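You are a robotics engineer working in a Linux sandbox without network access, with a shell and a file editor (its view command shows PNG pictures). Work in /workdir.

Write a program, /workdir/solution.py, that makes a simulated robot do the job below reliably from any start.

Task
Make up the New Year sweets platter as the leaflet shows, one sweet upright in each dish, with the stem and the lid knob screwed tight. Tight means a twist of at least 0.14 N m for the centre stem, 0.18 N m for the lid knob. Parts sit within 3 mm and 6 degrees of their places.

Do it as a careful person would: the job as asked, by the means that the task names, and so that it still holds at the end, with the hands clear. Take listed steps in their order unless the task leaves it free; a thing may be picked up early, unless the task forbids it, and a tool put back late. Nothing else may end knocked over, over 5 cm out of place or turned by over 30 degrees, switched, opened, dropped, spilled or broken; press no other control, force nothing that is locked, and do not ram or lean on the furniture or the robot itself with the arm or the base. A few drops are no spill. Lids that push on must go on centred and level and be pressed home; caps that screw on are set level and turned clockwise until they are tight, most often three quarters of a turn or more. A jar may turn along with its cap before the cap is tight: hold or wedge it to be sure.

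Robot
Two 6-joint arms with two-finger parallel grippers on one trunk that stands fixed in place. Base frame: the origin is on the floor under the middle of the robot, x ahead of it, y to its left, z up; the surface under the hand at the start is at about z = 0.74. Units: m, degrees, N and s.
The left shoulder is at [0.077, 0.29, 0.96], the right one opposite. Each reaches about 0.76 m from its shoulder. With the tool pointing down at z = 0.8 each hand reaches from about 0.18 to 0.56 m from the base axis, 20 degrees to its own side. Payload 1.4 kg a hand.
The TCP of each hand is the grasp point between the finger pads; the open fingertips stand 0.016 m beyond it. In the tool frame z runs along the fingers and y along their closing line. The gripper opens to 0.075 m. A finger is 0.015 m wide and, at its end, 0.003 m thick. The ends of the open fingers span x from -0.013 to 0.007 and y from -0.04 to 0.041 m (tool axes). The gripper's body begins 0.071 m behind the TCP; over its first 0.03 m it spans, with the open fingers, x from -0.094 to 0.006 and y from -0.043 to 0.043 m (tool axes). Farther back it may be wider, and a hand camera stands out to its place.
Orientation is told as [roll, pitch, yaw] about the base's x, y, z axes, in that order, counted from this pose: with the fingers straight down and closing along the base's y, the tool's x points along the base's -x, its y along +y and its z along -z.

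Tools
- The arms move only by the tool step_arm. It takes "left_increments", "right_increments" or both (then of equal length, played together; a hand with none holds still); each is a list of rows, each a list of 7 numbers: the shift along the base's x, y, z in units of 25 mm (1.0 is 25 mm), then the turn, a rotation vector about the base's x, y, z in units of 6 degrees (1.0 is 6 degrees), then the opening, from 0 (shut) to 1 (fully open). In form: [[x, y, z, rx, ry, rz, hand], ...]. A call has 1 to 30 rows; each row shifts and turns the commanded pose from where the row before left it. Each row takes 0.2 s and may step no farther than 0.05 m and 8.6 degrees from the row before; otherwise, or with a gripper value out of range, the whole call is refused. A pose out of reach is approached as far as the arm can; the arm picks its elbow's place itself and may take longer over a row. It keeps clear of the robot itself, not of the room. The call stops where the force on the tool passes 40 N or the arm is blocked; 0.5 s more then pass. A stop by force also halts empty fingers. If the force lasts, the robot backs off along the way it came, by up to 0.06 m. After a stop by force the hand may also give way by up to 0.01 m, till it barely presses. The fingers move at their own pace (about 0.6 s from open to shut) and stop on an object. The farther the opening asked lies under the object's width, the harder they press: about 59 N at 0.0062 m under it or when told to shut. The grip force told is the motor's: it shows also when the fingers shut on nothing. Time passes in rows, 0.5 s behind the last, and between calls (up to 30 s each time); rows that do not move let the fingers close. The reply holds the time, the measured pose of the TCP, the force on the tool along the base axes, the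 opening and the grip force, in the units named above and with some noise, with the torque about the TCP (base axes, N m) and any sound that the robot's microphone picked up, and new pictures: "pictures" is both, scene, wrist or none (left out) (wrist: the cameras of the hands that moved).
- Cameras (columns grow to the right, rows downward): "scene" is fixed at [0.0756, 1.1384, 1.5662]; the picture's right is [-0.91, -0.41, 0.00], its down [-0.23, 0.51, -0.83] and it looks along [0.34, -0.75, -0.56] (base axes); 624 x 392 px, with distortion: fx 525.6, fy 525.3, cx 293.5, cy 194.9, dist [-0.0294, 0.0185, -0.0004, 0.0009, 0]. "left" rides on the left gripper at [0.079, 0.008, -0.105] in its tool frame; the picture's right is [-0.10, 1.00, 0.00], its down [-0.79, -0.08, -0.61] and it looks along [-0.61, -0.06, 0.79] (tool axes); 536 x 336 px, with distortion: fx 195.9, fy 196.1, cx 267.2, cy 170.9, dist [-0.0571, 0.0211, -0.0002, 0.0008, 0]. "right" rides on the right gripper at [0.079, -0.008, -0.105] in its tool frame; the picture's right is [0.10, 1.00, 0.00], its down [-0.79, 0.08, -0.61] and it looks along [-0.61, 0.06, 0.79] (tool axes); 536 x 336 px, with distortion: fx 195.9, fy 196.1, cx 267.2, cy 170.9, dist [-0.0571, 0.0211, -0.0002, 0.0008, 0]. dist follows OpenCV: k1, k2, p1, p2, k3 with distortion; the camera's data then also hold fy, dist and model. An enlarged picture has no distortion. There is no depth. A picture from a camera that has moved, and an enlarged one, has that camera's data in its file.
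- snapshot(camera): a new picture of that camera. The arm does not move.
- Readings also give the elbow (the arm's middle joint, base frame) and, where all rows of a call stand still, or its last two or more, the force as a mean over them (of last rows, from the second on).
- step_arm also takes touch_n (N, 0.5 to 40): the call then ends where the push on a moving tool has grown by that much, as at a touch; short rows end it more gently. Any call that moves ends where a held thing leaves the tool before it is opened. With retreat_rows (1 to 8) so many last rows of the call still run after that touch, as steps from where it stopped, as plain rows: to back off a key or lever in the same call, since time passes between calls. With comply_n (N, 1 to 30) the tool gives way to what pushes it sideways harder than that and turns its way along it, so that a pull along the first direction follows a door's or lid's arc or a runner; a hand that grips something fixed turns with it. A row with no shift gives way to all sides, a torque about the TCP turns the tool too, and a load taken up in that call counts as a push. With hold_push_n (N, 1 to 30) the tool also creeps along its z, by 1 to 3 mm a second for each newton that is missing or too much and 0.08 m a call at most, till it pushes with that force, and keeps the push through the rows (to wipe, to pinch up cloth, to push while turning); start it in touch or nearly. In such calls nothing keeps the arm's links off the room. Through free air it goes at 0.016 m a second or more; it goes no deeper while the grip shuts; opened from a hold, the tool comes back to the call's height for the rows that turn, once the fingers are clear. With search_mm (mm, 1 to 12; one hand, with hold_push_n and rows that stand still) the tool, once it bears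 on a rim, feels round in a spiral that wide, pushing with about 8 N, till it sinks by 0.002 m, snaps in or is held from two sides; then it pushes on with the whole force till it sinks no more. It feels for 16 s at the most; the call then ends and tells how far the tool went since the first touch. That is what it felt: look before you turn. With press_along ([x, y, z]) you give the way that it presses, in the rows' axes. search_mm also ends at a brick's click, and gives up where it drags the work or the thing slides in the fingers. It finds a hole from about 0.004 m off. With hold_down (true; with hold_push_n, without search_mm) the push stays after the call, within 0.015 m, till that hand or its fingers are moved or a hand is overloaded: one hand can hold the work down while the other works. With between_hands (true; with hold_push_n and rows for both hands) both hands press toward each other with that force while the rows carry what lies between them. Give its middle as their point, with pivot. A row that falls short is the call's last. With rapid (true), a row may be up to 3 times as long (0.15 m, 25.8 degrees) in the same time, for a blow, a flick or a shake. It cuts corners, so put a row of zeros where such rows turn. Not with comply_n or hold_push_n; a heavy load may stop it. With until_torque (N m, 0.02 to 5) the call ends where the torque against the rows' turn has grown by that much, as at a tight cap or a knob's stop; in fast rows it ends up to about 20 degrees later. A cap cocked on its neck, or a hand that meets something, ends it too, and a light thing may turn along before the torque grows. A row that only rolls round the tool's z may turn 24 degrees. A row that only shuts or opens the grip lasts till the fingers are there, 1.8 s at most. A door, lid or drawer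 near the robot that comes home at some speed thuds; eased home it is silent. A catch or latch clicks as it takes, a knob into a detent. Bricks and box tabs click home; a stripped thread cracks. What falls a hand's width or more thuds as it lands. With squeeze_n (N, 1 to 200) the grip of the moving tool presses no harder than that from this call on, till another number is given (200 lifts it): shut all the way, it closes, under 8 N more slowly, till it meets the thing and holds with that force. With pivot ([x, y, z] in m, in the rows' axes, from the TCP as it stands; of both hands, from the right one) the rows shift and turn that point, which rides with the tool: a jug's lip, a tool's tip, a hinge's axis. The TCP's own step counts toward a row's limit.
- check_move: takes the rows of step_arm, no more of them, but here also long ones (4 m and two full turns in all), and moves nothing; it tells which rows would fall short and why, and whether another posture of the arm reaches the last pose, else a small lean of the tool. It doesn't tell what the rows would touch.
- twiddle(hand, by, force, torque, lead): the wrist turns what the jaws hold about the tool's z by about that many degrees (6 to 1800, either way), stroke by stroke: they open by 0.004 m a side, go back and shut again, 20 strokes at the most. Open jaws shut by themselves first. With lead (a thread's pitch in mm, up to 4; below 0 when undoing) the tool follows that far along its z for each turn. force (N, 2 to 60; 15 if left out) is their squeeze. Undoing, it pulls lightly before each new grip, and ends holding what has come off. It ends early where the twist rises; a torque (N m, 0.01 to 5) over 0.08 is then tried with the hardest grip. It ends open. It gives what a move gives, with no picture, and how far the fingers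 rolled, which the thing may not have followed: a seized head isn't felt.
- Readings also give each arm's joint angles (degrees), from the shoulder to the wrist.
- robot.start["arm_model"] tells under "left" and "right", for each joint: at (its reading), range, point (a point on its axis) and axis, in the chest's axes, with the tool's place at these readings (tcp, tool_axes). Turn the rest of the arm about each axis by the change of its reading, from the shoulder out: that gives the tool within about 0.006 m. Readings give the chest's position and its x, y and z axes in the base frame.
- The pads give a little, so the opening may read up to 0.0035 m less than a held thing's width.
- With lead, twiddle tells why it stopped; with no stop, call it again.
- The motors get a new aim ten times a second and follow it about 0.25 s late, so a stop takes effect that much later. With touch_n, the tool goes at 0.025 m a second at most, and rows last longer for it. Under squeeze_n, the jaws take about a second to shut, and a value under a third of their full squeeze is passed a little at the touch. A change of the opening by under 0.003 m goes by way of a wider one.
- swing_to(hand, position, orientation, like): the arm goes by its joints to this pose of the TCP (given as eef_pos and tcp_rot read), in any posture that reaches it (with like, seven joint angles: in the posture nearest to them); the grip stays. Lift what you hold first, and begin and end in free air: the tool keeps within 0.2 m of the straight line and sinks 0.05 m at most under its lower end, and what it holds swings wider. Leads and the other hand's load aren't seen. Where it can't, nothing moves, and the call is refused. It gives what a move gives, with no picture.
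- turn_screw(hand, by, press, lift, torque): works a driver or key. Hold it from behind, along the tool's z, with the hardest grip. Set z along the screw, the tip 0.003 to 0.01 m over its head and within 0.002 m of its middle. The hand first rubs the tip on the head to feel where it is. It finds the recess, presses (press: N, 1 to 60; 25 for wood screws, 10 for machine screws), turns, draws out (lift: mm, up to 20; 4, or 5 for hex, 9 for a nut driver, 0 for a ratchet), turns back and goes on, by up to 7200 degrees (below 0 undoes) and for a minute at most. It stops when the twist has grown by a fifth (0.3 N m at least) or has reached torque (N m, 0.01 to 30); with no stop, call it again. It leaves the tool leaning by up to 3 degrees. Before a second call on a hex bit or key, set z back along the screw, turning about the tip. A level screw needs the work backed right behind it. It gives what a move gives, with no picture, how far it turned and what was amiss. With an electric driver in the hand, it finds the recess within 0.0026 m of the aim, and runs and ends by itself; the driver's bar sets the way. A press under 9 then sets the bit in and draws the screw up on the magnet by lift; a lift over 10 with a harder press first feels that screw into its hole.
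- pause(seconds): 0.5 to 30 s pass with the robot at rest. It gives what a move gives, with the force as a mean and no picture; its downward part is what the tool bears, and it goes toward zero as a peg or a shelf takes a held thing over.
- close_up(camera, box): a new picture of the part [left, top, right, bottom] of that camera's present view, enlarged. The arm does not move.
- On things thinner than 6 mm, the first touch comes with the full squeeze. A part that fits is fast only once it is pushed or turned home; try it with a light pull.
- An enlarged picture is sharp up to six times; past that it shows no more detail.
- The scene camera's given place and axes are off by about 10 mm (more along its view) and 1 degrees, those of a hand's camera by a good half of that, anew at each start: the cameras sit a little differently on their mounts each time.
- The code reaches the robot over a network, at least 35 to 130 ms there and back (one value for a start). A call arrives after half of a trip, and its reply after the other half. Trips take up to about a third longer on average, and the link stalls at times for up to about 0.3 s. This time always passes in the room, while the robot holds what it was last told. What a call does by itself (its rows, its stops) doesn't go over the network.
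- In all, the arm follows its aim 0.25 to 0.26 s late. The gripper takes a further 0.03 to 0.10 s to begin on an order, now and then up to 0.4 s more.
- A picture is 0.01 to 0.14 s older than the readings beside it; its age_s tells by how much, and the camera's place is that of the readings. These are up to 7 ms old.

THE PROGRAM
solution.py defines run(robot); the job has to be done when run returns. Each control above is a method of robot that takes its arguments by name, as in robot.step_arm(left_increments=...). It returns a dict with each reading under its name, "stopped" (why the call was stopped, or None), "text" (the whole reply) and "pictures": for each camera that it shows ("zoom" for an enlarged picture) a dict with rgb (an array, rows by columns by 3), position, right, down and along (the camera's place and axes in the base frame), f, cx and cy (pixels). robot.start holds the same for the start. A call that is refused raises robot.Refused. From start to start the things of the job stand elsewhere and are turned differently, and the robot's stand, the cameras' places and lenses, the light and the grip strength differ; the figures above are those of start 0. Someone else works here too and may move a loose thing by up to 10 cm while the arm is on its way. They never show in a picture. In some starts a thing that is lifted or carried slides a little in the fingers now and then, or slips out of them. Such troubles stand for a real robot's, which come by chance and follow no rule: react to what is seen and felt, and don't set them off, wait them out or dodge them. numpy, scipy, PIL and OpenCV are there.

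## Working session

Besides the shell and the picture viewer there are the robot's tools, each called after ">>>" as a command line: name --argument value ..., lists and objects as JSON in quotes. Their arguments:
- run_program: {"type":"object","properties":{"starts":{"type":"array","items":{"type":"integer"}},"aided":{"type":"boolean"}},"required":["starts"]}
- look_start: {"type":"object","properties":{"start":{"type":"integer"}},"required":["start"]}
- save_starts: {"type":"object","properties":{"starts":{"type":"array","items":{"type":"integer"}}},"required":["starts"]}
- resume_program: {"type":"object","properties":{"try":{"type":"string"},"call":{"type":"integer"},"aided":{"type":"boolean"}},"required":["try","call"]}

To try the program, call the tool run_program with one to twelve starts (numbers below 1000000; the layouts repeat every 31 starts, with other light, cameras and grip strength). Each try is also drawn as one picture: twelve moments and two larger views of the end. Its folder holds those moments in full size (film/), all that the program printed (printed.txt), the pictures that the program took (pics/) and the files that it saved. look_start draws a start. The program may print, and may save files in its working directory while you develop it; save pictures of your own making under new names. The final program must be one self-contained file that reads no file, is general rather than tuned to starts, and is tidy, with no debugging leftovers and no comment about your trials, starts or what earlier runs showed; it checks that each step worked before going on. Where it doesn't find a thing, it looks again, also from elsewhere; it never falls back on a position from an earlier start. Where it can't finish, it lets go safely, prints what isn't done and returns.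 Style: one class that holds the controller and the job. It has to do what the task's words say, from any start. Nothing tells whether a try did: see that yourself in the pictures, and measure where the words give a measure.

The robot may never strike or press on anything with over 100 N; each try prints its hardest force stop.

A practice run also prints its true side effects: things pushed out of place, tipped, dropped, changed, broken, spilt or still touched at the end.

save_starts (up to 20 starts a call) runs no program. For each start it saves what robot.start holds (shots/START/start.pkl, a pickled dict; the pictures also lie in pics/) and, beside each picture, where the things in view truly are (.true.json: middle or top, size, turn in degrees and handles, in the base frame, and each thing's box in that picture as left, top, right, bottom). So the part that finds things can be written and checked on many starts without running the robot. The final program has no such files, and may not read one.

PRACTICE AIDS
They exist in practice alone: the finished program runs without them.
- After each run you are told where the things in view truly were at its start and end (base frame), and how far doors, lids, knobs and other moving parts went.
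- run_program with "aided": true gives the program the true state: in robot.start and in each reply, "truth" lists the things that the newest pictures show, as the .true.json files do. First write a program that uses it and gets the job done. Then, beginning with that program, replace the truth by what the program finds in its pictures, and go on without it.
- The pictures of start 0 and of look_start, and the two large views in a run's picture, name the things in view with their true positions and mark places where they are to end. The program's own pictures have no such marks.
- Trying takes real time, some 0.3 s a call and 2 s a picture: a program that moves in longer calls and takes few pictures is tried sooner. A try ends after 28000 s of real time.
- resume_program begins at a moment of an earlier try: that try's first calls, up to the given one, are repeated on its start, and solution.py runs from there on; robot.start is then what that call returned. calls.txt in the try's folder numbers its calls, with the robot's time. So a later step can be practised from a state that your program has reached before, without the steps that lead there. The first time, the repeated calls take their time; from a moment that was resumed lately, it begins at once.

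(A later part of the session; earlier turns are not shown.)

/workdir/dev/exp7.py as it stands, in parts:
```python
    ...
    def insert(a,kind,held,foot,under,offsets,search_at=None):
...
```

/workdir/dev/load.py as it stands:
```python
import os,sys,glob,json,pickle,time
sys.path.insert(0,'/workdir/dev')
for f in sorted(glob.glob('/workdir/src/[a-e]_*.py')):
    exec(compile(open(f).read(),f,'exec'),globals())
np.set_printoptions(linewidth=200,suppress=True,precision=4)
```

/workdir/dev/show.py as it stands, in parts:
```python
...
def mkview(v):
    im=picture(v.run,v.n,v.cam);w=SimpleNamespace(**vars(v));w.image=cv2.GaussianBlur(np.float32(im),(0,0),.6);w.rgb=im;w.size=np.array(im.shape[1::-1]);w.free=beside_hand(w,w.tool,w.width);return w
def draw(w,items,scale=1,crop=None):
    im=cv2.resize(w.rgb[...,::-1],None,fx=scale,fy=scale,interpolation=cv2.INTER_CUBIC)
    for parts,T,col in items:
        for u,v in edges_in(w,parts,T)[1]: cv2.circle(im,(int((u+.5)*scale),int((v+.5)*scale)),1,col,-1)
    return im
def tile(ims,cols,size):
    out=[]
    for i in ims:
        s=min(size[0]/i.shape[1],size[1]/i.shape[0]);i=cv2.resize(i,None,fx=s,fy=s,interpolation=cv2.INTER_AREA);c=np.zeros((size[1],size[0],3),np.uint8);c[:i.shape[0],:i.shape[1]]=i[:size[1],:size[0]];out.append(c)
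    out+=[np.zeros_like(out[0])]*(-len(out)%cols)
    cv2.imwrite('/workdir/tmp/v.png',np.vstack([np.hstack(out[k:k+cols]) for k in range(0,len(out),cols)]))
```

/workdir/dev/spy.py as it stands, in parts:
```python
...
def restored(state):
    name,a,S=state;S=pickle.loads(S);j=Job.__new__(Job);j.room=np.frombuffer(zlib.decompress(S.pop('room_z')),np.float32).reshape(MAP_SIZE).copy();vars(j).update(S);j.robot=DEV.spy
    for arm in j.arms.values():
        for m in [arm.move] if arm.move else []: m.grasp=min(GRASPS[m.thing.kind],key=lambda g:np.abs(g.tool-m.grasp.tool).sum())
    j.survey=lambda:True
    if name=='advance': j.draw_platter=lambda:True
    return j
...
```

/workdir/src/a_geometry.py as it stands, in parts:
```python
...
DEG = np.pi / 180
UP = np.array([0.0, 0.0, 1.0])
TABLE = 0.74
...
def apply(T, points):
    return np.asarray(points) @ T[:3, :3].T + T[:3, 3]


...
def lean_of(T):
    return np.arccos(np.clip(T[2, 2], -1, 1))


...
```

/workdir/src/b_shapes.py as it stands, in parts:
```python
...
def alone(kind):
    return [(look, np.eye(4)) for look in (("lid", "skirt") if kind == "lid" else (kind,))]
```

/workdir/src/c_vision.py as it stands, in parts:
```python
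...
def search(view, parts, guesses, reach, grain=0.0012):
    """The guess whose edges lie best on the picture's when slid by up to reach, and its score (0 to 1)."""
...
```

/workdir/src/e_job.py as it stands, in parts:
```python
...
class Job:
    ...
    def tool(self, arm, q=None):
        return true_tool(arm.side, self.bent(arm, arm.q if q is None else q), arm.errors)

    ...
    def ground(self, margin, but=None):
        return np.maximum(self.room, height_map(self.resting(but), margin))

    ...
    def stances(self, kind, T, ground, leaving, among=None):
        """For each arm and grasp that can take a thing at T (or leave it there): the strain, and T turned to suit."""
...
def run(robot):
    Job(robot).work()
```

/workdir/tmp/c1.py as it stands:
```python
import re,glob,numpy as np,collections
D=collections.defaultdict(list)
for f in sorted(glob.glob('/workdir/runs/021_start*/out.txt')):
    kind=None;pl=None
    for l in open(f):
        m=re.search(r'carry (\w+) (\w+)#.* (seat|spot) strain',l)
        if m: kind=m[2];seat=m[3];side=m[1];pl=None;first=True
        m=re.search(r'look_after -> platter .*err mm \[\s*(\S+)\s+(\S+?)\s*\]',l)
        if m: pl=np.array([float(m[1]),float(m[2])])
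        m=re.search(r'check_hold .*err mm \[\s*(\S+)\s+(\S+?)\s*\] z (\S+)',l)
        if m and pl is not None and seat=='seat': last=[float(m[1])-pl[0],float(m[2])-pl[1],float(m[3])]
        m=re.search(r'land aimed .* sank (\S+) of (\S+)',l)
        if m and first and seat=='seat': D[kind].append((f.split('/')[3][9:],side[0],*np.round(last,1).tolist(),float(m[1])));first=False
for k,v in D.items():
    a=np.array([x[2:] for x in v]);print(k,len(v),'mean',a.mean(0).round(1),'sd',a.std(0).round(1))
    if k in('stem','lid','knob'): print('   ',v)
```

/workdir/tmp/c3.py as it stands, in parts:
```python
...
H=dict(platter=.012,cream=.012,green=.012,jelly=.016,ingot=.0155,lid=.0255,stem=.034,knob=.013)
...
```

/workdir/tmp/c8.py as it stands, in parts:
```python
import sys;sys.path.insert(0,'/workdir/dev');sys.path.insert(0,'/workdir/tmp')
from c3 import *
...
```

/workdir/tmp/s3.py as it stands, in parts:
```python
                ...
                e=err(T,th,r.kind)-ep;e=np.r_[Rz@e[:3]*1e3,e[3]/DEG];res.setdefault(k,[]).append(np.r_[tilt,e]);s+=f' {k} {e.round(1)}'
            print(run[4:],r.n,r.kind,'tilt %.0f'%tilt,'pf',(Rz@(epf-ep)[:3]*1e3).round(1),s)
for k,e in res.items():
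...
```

```bash
cd /workdir; sed -n 526,548p runs/021_start0/out.txt | cut -c1-200; cat > tmp/d2.py <<'E'
import sys;sys.path.insert(0,'/workdir/dev')
from load import *
import load
exec(open('/workdir/dev/spy.py').read(),vars(load));from load import *
S=pickle.load(open('/workdir/runs/021_start0/log.pkl','rb'))['states'];j=restored(S[901])
t=j.things[12];print(t.T,lean_of(t.T)/DEG)
take=j.stances('ingot',t.T,j.ground(.003,t),False);print(len(take),[(k,round(v[0],2)) for k,v in take.items()][:10])
for s in j.seats:
    if s.kind=='ingot' and not s.thing: w=j.stances('ingot',j.platter.T@s.T,j.ground(.002,t),True);print(len(w),list(w)[:20])
E
python3 tmp/d2.py
```

```text
 871 1546.5  carry right ingot#12 [402.6 -284.7 0.0 y-23] to [368.6 37.5 8.0 y88] seat strain 0.15 tilt 10 at [-4.  0.]
 875 1554.8    look_after -> ingot [400.6 -285.6 0.0 y-19] err mm [1.6 6.4] z 0.0 yaw 1.1 tilt est 0.0 true 0
 877 1560.8     plunge -> miss [ 0.5  0.1 -0.1] at z 15.7 F [-1.3, -0.7, 1.3] M [0.0, 0.05, 0.01] w 0.0559
 877 1560.8    descend -> miss [ 0.5  0.1 -0.1]
 879 1564.2   pick -> F [-1.0, -0.9, 0.4] M [-0.03, -0.05, 0.04] w 0.0302
 880 1566.8   plunge -> miss [-0.4 -0.1 -0.3] at z 52.2 F [2.1, -0.1, -3.3] M [0.01, -0.04, 0.0] w 0.0302
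 883 1573.4   look_after -> platter [433.8 33.7 0.0 y-1] err mm [-4.2  6.7] z 0.0 yaw 0.8 tilt est 0.0 true 0
 884 1573.4   check_hold change [-1.5  0.4  0.1  0.3  2.1  3.3] err mm [-4.8  3.8] z 4.4 yaw 4.0 tilt est 1.5 true 1
 886 1577.2   trim 4 1.8 -> 0.1 1 calls
 887 1577.2   look_after -> platter [433.9 34.3 0.0 y-1] err mm [-4.1  7.3] z 0.0 yaw 0.8 tilt est 0.0 true 0
 888 1577.2   check_hold change [-0.4  0.1  0.1  0.1  0.4  1.7] err mm [-4.9  4. ] z 4.4 yaw 6.3 tilt est 1.7 true 4
 890 1580.8   trim 4 1.9 -> 0.7 1 calls
 891 1583.7    plunge -> miss [-0.5  0.8  0.7] at z 13.2 F [-2.5, -2.8, 2.1] M [0.0, 0.05, 0.03] w 0.0305
 893 1586.8    trim 3 2.6 -> 0.2 2 calls
 894 1589.2   land aimed [ 0.2  0.7 -0.1] sank -5.0 of 2.0 end [3.2 0.8 5. ] q6 -34 F [-3.1, -3.0, 4.2] M [0.08, 0.0, 0.01] w 0.0305
 897 1595.2   plunge -> miss [-0.   0.6  0.5] at z 90.8 F [2.3, 2.2, -1.8] M [0.01, -0.01, 0.01] w 0.0405
 898 1595.2    look_after -> ingot [369.7 41.7 8.5 y86] err mm [-4.4  7.7] z -1.5 yaw 1.4 tilt est 0.3 true 0
 898 1595.2  PRINT Trying again: the chocolate ingot doesn't sit in its place.
 898 1595.2  recover 
 901 1601.4   plunge -> miss [-0.4  0.5  0.1] at z 140.1 F [1.6, 1.3, -0.9] M [0.04, -0.05, 0.03] w 0.0526
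 901 1601.4  == advance ingot
 901 1601.4  PRINT Giving up: no grasp takes the chocolate ingot to its place.
 901 1601.4  PRINT CAPPED
[[ 0.0633 -0.998  -0.0033  0.3697]
 [ 0.998   0.0633 -0.005   0.0417]
 [ 0.0052 -0.003   1.      0.7485]
 [ 0.      0.      0.      1.    ]] 0.3452191337675864
0 []
30 [('left', 0), ('left', 1), ('left', 2), ('left', 3), ('left', 4), ('left', 5), ('left', 6), ('left', 7), ('left', 8), ('left', 9), ('left', 10), ('left', 11), ('left', 12), ('left', 13), ('left', 14), ('left', 15), ('right', 1), ('right', 2), ('right', 3), ('right', 4)]
28 [('left', 0), ('left', 1), ('left', 2), ('left', 3), ('left', 4), ('left', 5), ('left', 6), ('left', 7), ('left', 8), ('left', 9), ('left', 10), ('left', 11), ('left', 12), ('left', 13), ('left', 14), ('left', 15), ('right', 2), ('right', 3), ('right', 4), ('right', 5)]
```

```bash
cd /workdir; python3 tmp/c8.py 2>&1 | tail -40; python3 tmp/c1.py | cut -c1-1500
```

```text
taken                 stem   16 mean [-0.1 -0.2  1.5  0. ] sd [1.1 0.4 1.6 0. ] level err rms 1.16 max 2.1
taken                 cream  26 mean [-0.5  0.4  0.7  0.5] sd [1.4 0.6 1.3 1. ] level err rms 1.65 max 2.5
taken                 green  42 mean [ 0.8  0.6  0.2 -0.1] sd [1.7 0.9 1.8 2. ] level err rms 2.13 max 6.5
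taken                 jelly  17 mean [ 0.3 -0.2  0.9  0. ] sd [1.3 0.7 1.6 0. ] level err rms 1.48 max 2.7
taken                 ingot  15 mean [-0.   0.   0.6  0.4] sd [1.3 0.6 1.5 1.1] level err rms 1.41 max 2.6
taken                 lid    7 mean [-1.2  0.1  0.   0. ] sd [0.9 0.4 0.8 0. ] level err rms 1.55 max 3.1
taken                 knob   36 mean [-2.  -0.1  2.9  0. ] sd [1.8 0.5 1.6 0. ] level err rms 2.71 max 5.4
fit                   stem   16 mean [-0.3  0.2  0.8  0. ] sd [0.8 0.4 0.5 0. ] level err rms 0.99 max 2.6
fit                   cream  26 mean [-0.3  0.4  0.5  0.3] sd [1.1 0.9 1.1 0.4] level err rms 1.52 max 6.1
fit                   green  42 mean [-0.5  0.6  0.5  0.2] sd [1.9 1.2 1.3 0.7] level err rms 2.32 max 5.1
fit                   jelly  17 mean [0.6 0.  0.5 0. ] sd [0.7 0.6 0.7 0. ] level err rms 1.12 max 1.7
fit                   ingot  15 mean [ 1.5  0.7 -0.2  0.5] sd [1.4 0.7 1.4 2. ] level err rms 2.25 max 3.9
fit                   lid    7 mean [ 0.1  0.1 -0.2  0. ] sd [0.5 0.4 0.4 0. ] level err rms 0.67 max 1.1
fit                   knob   36 mean [0.5 0.2 1.8 0. ] sd [1.1 0.5 2.8 0. ] level err rms 1.37 max 3.7
d0                    cream  26 mean [-0.3  0.4  0.5  0.3] sd [1.  0.7 1.1 0.4] level err rms 1.35 max 5.0
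d0                    green  42 mean [-0.3  0.6  0.4  0.1] sd [1.7 0.8 1.1 0.6] level err rms 2.01 max 4.3
d0.02                 cream  26 mean [0.1 0.3 0.1 0.3] sd [0.9 0.6 0.9 0.4] level err rms 1.12 max 2.2
d0.02                 green  42 mean [ 0.7  0.6 -0.4  0.1] sd [1.3 0.9 1.3 0.6] level err rms 1.80 max 4.6
d0                    jelly  17 mean [ 0.4 -0.   0.9  0. ] sd [0.9 0.6 1.1 0. ] level err rms 1.19 max 2.1
d0                    ingot  15 mean [0.4 0.3 0.8 0.5] sd [1.1 0.6 1.4 1.8] level err rms 1.34 max 2.5
d0                    stem   16 mean [-0.3 -0.1  1.4  0. ] sd [0.8 0.4 0.9 0. ] level err rms 0.96 max 2.0
d0                    knob   36 mean [-1.4 -0.   3.1  0. ] sd [1.8 0.5 1.8 0. ] level err rms 2.30 max 4.2
d-0.015               jelly  17 mean [ 0.5 -0.   0.8  0. ] sd [0.8 0.6 0.9 0. ] level err rms 1.13 max 1.9
d-0.015               ingot  15 mean [0.6 0.3 0.6 0.5] sd [1.1 0.6 1.3 1.8] level err rms 1.41 max 2.8
d-0.015               stem   16 mean [-0.2 -0.1  1.3  0. ] sd [0.8 0.4 0.8 0. ] level err rms 0.89 max 1.7
d-0.015               knob   36 mean [-1.   0.   2.8  0. ] sd [1.5 0.5 1.9 0. ] level err rms 1.92 max 3.6
d-0.025               jelly  17 mean [ 0.6 -0.   0.6  0. ] sd [0.7 0.6 0.7 0. ] level err rms 1.12 max 1.6
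d-0.025               ingot  15 mean [1.  0.3 0.2 0.5] sd [1.2 0.6 1.2 1.8] level err rms 1.69 max 3.2
d-0.025               stem   16 mean [-0.1 -0.1  1.1  0. ] sd [0.7 0.4 0.7 0. ] level err rms 0.80 max 1.4
d-0.025               knob   36 mean [-0.5  0.   2.4  0. ] sd [1.2 0.5 2.2 0. ] level err rms 1.38 max 2.6
lid                   lid    7 mean [-0.3  0.2  0.2  0. ] sd [0.6 0.4 0.5 0. ] level err rms 0.79 max 1.3
stem 11 mean [ 0.1 -0.5  2.   2.7] sd [0.7 1.  1.  3.3]
    [('0', 'l', 0.6, 0.6, 0.0, 1.5), ('1', 'r', -0.6, -2.1, 1.8, -0.6), ('12', 'r', 0.3, 0.9, 2.3, 5.7), ('17', 'r', -0.6, -1.3, 2.0, -1.1), ('2', 'r', 1.4, -2.3, 4.3, -2.8), ('3', 'r', 1.0, 0.3, 2.4, 5.5), ('4', 'r', 0.1, 0.0, 2.3, 3.8), ('5', 'r', -0.5, -0.1, 1.3, -0.2), ('6', 'r', -0.3, -0.6, 2.0, 6.0), ('8', 'r', -1.2, -0.5, 2.0, 6.4), ('9', 'r', 0.5, -0.4, 1.3, 5.7)]
cream 25 mean [-0.4  0.4  1.6  4.9] sd [1.1 0.9 1.2 1.6]
green 28 mean [0.8 0.3 1.2 2.5] sd [2.2 3.4 1.9 3.3]
jelly 17 mean [-0.1 -0.3  1.8 -2.6] sd [1.1 1.4 0.8 0.7]
ingot 15 mean [ 0.5  0.1  1.3 -2.4] sd [1.4 1.8 1.4 1.1]
lid 7 mean [-0.4 -0.2  5.8  7.4] sd [0.8 0.4 1.1 0.9]
    [('1', 'r', -1.1, -0.5, 7.0, 6.4), ('12', 'r', 1.0, -0.6, 6.8, 7.2), ('17', 'r', -1.7, -0.5, 5.2, 8.0), ('3', 'r', -0.6, 0.5, 6.8, 7.4), ('6', 'r', -0.2, -0.4, 5.4, 8.5), ('8', 'r', -0.4, -0.2, 3.5, 5.7), ('9', 'r', 0.1, 0.2, 5.7, 8.3)]
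knob 20 mean [-0.5 -0.5  5.  -2. ] sd [1.7 1.6 1.8 4. ]
    [('1', 'r', -0.3, -3.1, 4.7, -3.6), ('12', 'r', 1.4, -2.5, 4.1, -3.1), ('12', 'r', 1.5, -0.4, 3.2, 4.8), ('17', 'r', -1.7, 0.0, 4.7, -3.4), ('17', 'r', -1.1, 0.7, 3.6, 4.5), ('3', 'r', -2.1, 0.9, 4.4, -3.3), ('3', 'r', -3.1, 1.4, 3.4, -3.3), ('3', 'r', 1.6, 0.7, 4.8, 3.3), ('3', 'r', 0.7, -1.4, 3.3, 4.8), ('6', 'r', -2.9, 1.2, 4.5, -4.3), ('6', 'r', -1.9, 1.4, 5.6, -4.8), ('6', 'r', -0.7, -3.0, 5.3, -4.7), ('6', 'r', -4.3, 0.2, 2.6, -2.3), ('8', 'r', 0.2, 0.1, 3.2, 5.3), ('9', 'r', 0.8, -0.6, 4.9, -4.4), ('9', 'r', 0.7, -3.5, 5.3, -4.7), ('9', 'r', 0.8, 0.2, 9.0, -0.2), ('9', 'r', -1.5, 1.5, 6.5, -5.8), ('9', 'r', 1.9, -2.1, 8.6, -6.8), ('9', 'r', 0.9, -2.3, 8.1, -7.2)]
```

```bash
cd /workdir; cat > tmp/d3.py <<'E'
import sys;sys.path.insert(0,'/workdir/dev');sys.path.insert(0,'/workdir/tmp')
from c8 import *
ims=[]
for c in cs:
    if c.kind=='knob':
        d=apply(c.f.T,H['knob']*UP)-apply(c.true,H['knob']*UP);print(c.run,c.r.n,c.k,(d*1e3).round(1),round(c.f.match,2),'tilt %.0f'%(np.arccos(-c.v.tool[2,2])/DEG),'z %.0f'%((c.true[2,3]-TABLE)*1e3))
        w=mkview(c.v);im=draw(w,[(alone('knob'),c.f.T,(0,255,0))]);cv2.putText(im,f'{c.run[9:]} {c.r.n} {d[2]*1e3:.1f}',(5,20),0,.7,(255,255,255),2);ims.append(im)
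tile(ims[:36],9,(160,170))
E
python3 tmp/d3.py
```

```text
021_start1 397 1 [ 0.2 -0.2 -0.1] 0.9 tilt 11 z 99
021_start1 415 4 [-0.  -0.1  0.4] 0.84 tilt 11 z 98
021_start3 310 1 [-0.4  0.3 -0. ] 0.84 tilt 11 z 100
021_start3 323 4 [ 0.8  0.4 -0.4] 0.88 tilt 11 z 97
021_start3 548 1 [0.2 0.5 0.1] 0.79 tilt 21 z 101
021_start3 572 4 [ 0.3 -0.3 -0.5] 0.82 tilt 21 z 98
021_start3 798 1 [1.2 0.1 2.1] 0.91 tilt 2 z 98
021_start3 815 4 [ 1.4 -0.7  1.6] 0.93 tilt 1 z 96
021_start3 1041 1 [0.7 0.2 0.9] 0.76 tilt 10 z 103
021_start6 866 1 [ 1.5 -0.  -0.5] 0.81 tilt 21 z 101
021_start6 879 4 [ 1.6 -0.7 -0. ] 0.92 tilt 20 z 95
021_start6 1084 1 [-0.   0.3  0. ] 0.81 tilt 11 z 100
021_start6 1096 4 [ 0.5  0.4 -0.4] 0.86 tilt 10 z 95
021_start6 1308 1 [-1.  -0.2  2.9] 0.88 tilt 3 z 103
021_start6 1323 4 [-1.   0.2  2.9] 0.85 tilt 2 z 92
021_start6 1578 1 [-0.3 -0.5  4.3] 0.73 tilt 10 z 99
021_start6 1595 4 [-1.2  0.5  2.6] 0.65 tilt 12 z 98
021_start8 913 1 [-0.9  3.6 -1.8] 0.87 tilt 22 z 107
021_start9 344 1 [ 0.2 -0.2  0.2] 0.8 tilt 11 z 100
021_start9 358 4 [-0.1 -0.2  0.4] 0.86 tilt 11 z 96
021_start9 571 1 [-0.3 -0.7  5.4] 0.89 tilt 21 z 95
021_start9 583 4 [-0.2  0.7  0. ] 0.84 tilt 21 z 95
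021_start9 838 1 [-0.5 -0.2  6.3] 0.77 tilt 2 z 97
021_start9 850 4 [ 0.5 -0.7  6.7] 0.9 tilt 3 z 95
021_start9 1137 1 [-0.1 -2.1  7.4] 0.68 tilt 10 z 101
021_start9 1155 4 [-0.2 -1.   8.3] 0.89 tilt 12 z 94
021_start9 1452 1 [ 0.3 -0.7  5.5] 0.84 tilt 11 z 97
021_start9 1468 4 [ 0.2 -1.1  5.6] 0.9 tilt 11 z 94
021_start9 1745 1 [-1.1 -0.2  4.8] 0.91 tilt 21 z 96
021_start9 1767 4 [-0.9 -0.   4.5] 0.91 tilt 21 z 91
021_start12 716 1 [-0.4  2.7 -1.1] 0.87 tilt 21 z 100
021_start12 734 4 [-1.1  2.4 -1.3] 0.89 tilt 22 z 101
021_start12 959 1 [0.4 0.7 0.3] 0.77 tilt 12 z 102
021_start17 387 1 [ 2.8 -0.3 -1.1] 0.84 tilt 21 z 100
021_start17 405 4 [ 1.4 -0.2 -0.5] 0.81 tilt 22 z 99
021_start17 636 1 [ 0.8 -0.6 -0.2] 0.71 tilt 11 z 102
```

View /workdir/tmp/v.png

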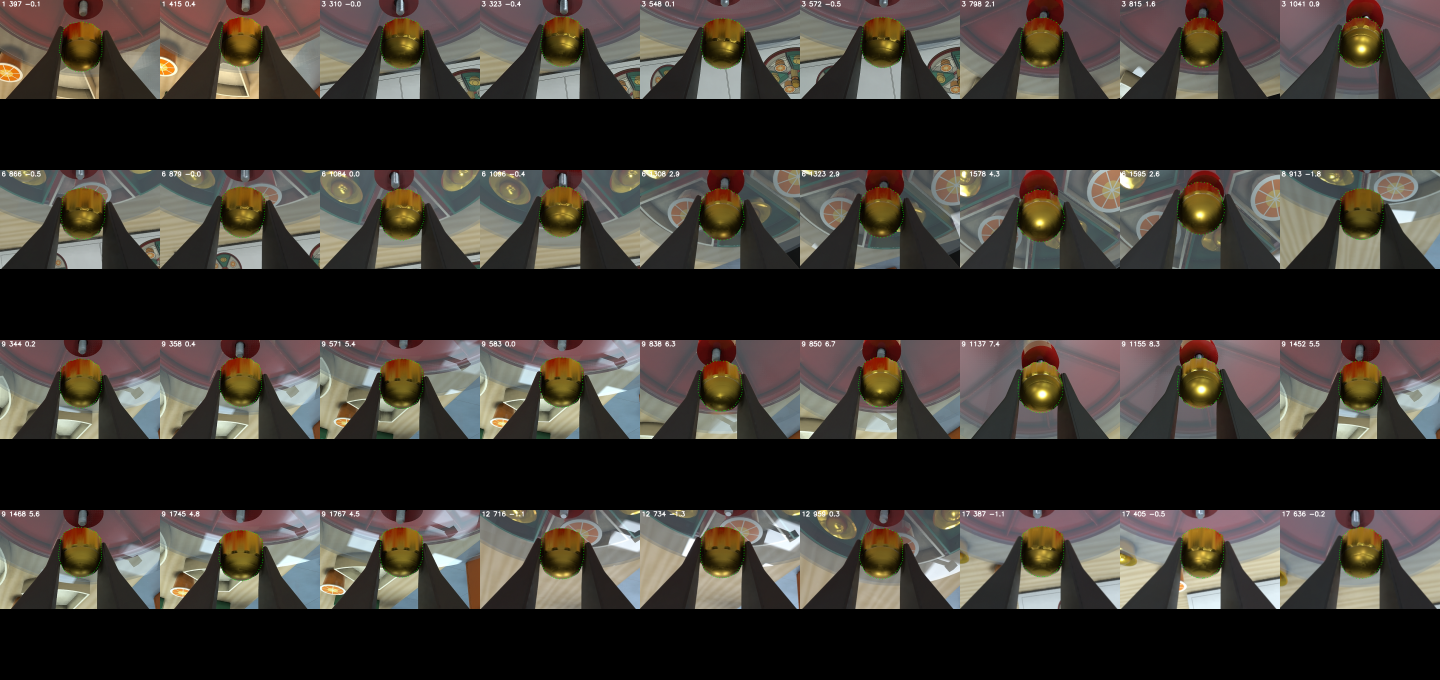

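```bash
cd /workdir; cat > tmp/d4.py <<'E'
import re,glob,numpy as np,collections
for f in sorted(glob.glob('/workdir/runs/021_start*/out.txt')):
    out=[];kind=None
    for l in open(f):
        m=re.search(r'carry (\w+) (\w+)#.* (seat|spot) strain',l)
        if m:
            kind=m[2] if m[3]=='seat' and m[2] in('cream','green') else None
            if kind: out.append('\n  '+kind+':')
        m=re.search(r'land aimed .* sank (\S+) of (\S+)',l)
        if m and kind: out.append(m[1] if m[2]!='2.5' else f'({m[1]})')
        if kind and 'check_seat' in l: out.append('OK')
        if kind and 'PRINT' in l: out.append(l.split('again:')[-1].strip()[-22:])
    if out: print(f.split('/')[3],' '.join(out).replace('\n',' |'))
E
python3 tmp/d4.py
```

```text
021_start0  |  cream: 5.9 (1.2) OK  |  cream: 5.0 (1.6) OK  |  cream: 5.2 (-0.4) OK  |  green:  now the measured one.  |  green: 5.3 (0.9) OK  |  green: 1.4 2.4 -7.8 -6.7 -7.8 -6.7 -5.9 en dish doesn't go in.  |  green: 3.5 4.6 (-3.2) OK  |  green: 4.7 (-0.7) OK
021_start12  |  cream: 5.5 (0.8) OK  |  cream: 4.4 (0.8) OK  |  cream: 5.0 (0.1) OK  |  green: 3.7 (-2.0) OK  |  green: 5.0 (0.6) OK  |  green: 6.9 (-0.4) OK
021_start2  |  cream: 4.0 (-0.2) OK  |  cream: 3.7 (-0.5) sn't sit in its place.  |  cream: 4.1 (-1.2) OK  |  cream: 4.6 (0.7) OK  |  green: 5.5 (0.1) OK  |  green: 1.8 2.0 -6.2 -6.3 -7.4 -7.5 -7.1 en dish doesn't go in.  |  green: n dish has been moved.  |  green: 3.3 4.7 (-3.2) sn't sit in its place.  |  green: 1.6 5.7 (-1.1) OK  |  green: 1.0 2.0 2.3 1.8 1.6 3.7 (-4.1) sn't sit in its place.  |  green: 6.0 (-1.1) OK
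021_start4  |  cream: -1.4 5.8 (-8.4) 5.6 (-0.4) sn't sit in its place.  |  cream: 4.5 (-3.4) OK  |  cream: 4.4 (0.3) OK  |  cream: 6.9 (0.5) OK  |  green: 4.3 (0.8) OK  |  green: 6.2 (1.4) OK  |  green: -0.2 -0.7 1.2 1.1 0.2 1.2 1.4 en dish doesn't go in.  |  green: -1.0 0.8 1.0 3.0 2.2 2.5 -10.0 en dish doesn't go in.  |  green: -1.7 -0.7 -1.2 -1.2 -1.5 -0.8 -0.4 en dish doesn't go in.  |  green: -1.8 -0.8 -1.3 -0.6 -0.5 -0.3 -0.8 en dish doesn't go in.  |  green: -0.7 2.0 2.1 2.1 1.9 3.3 3.5 (-4.5) en dish doesn't go in.  |  green: -1.3 -1.5 -1.7 -1.2 -1.4 -1.0 -0.6 en dish doesn't go in. 1 2260.2  PRINT CAPPED
021_start5  |  cream: 3.9 (-0.2) OK  |  cream: 5.4 (-0.3) OK  |  cream: 6.0 (0.1) OK  |  green: 4.5 (0.6) OK  |  green:  now the measured one.  |  green:  now the measured one.  |  green:  now the measured one.  |  green:  now the measured one.  |  green:  now the measured one.  |  green:  now the measured one. 3 1133.5  PRINT CAPPED
021_start6  |  cream: 5.3 (-0.3) OK  |  cream: 6.5 (-0.5) sn't sit in its place.  |  cream: 4.8 (-1.5) OK  |  cream: 6.0 (0.0) sn't sit in its place.  |  cream: 7.0 (-1.0) OK  |  green: 3.0 -11.0 1.7 4.6 (-3.1) OK  |  green: 4.6 (-0.5) OK  |  green: 4.9 (0.3) OK
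021_start8  |  cream: 7.5 (-0.6) OK  |  cream: 4.4 (1.0) OK  |  cream: 4.5 (1.0) OK  |  green: -8.6 -8.1 0.6 5.7 (1.5) OK  |  green: 4.6 (1.4) OK  |  green: n dish has been moved.  |  green: 3.3 3.9 (-0.1) OK
```

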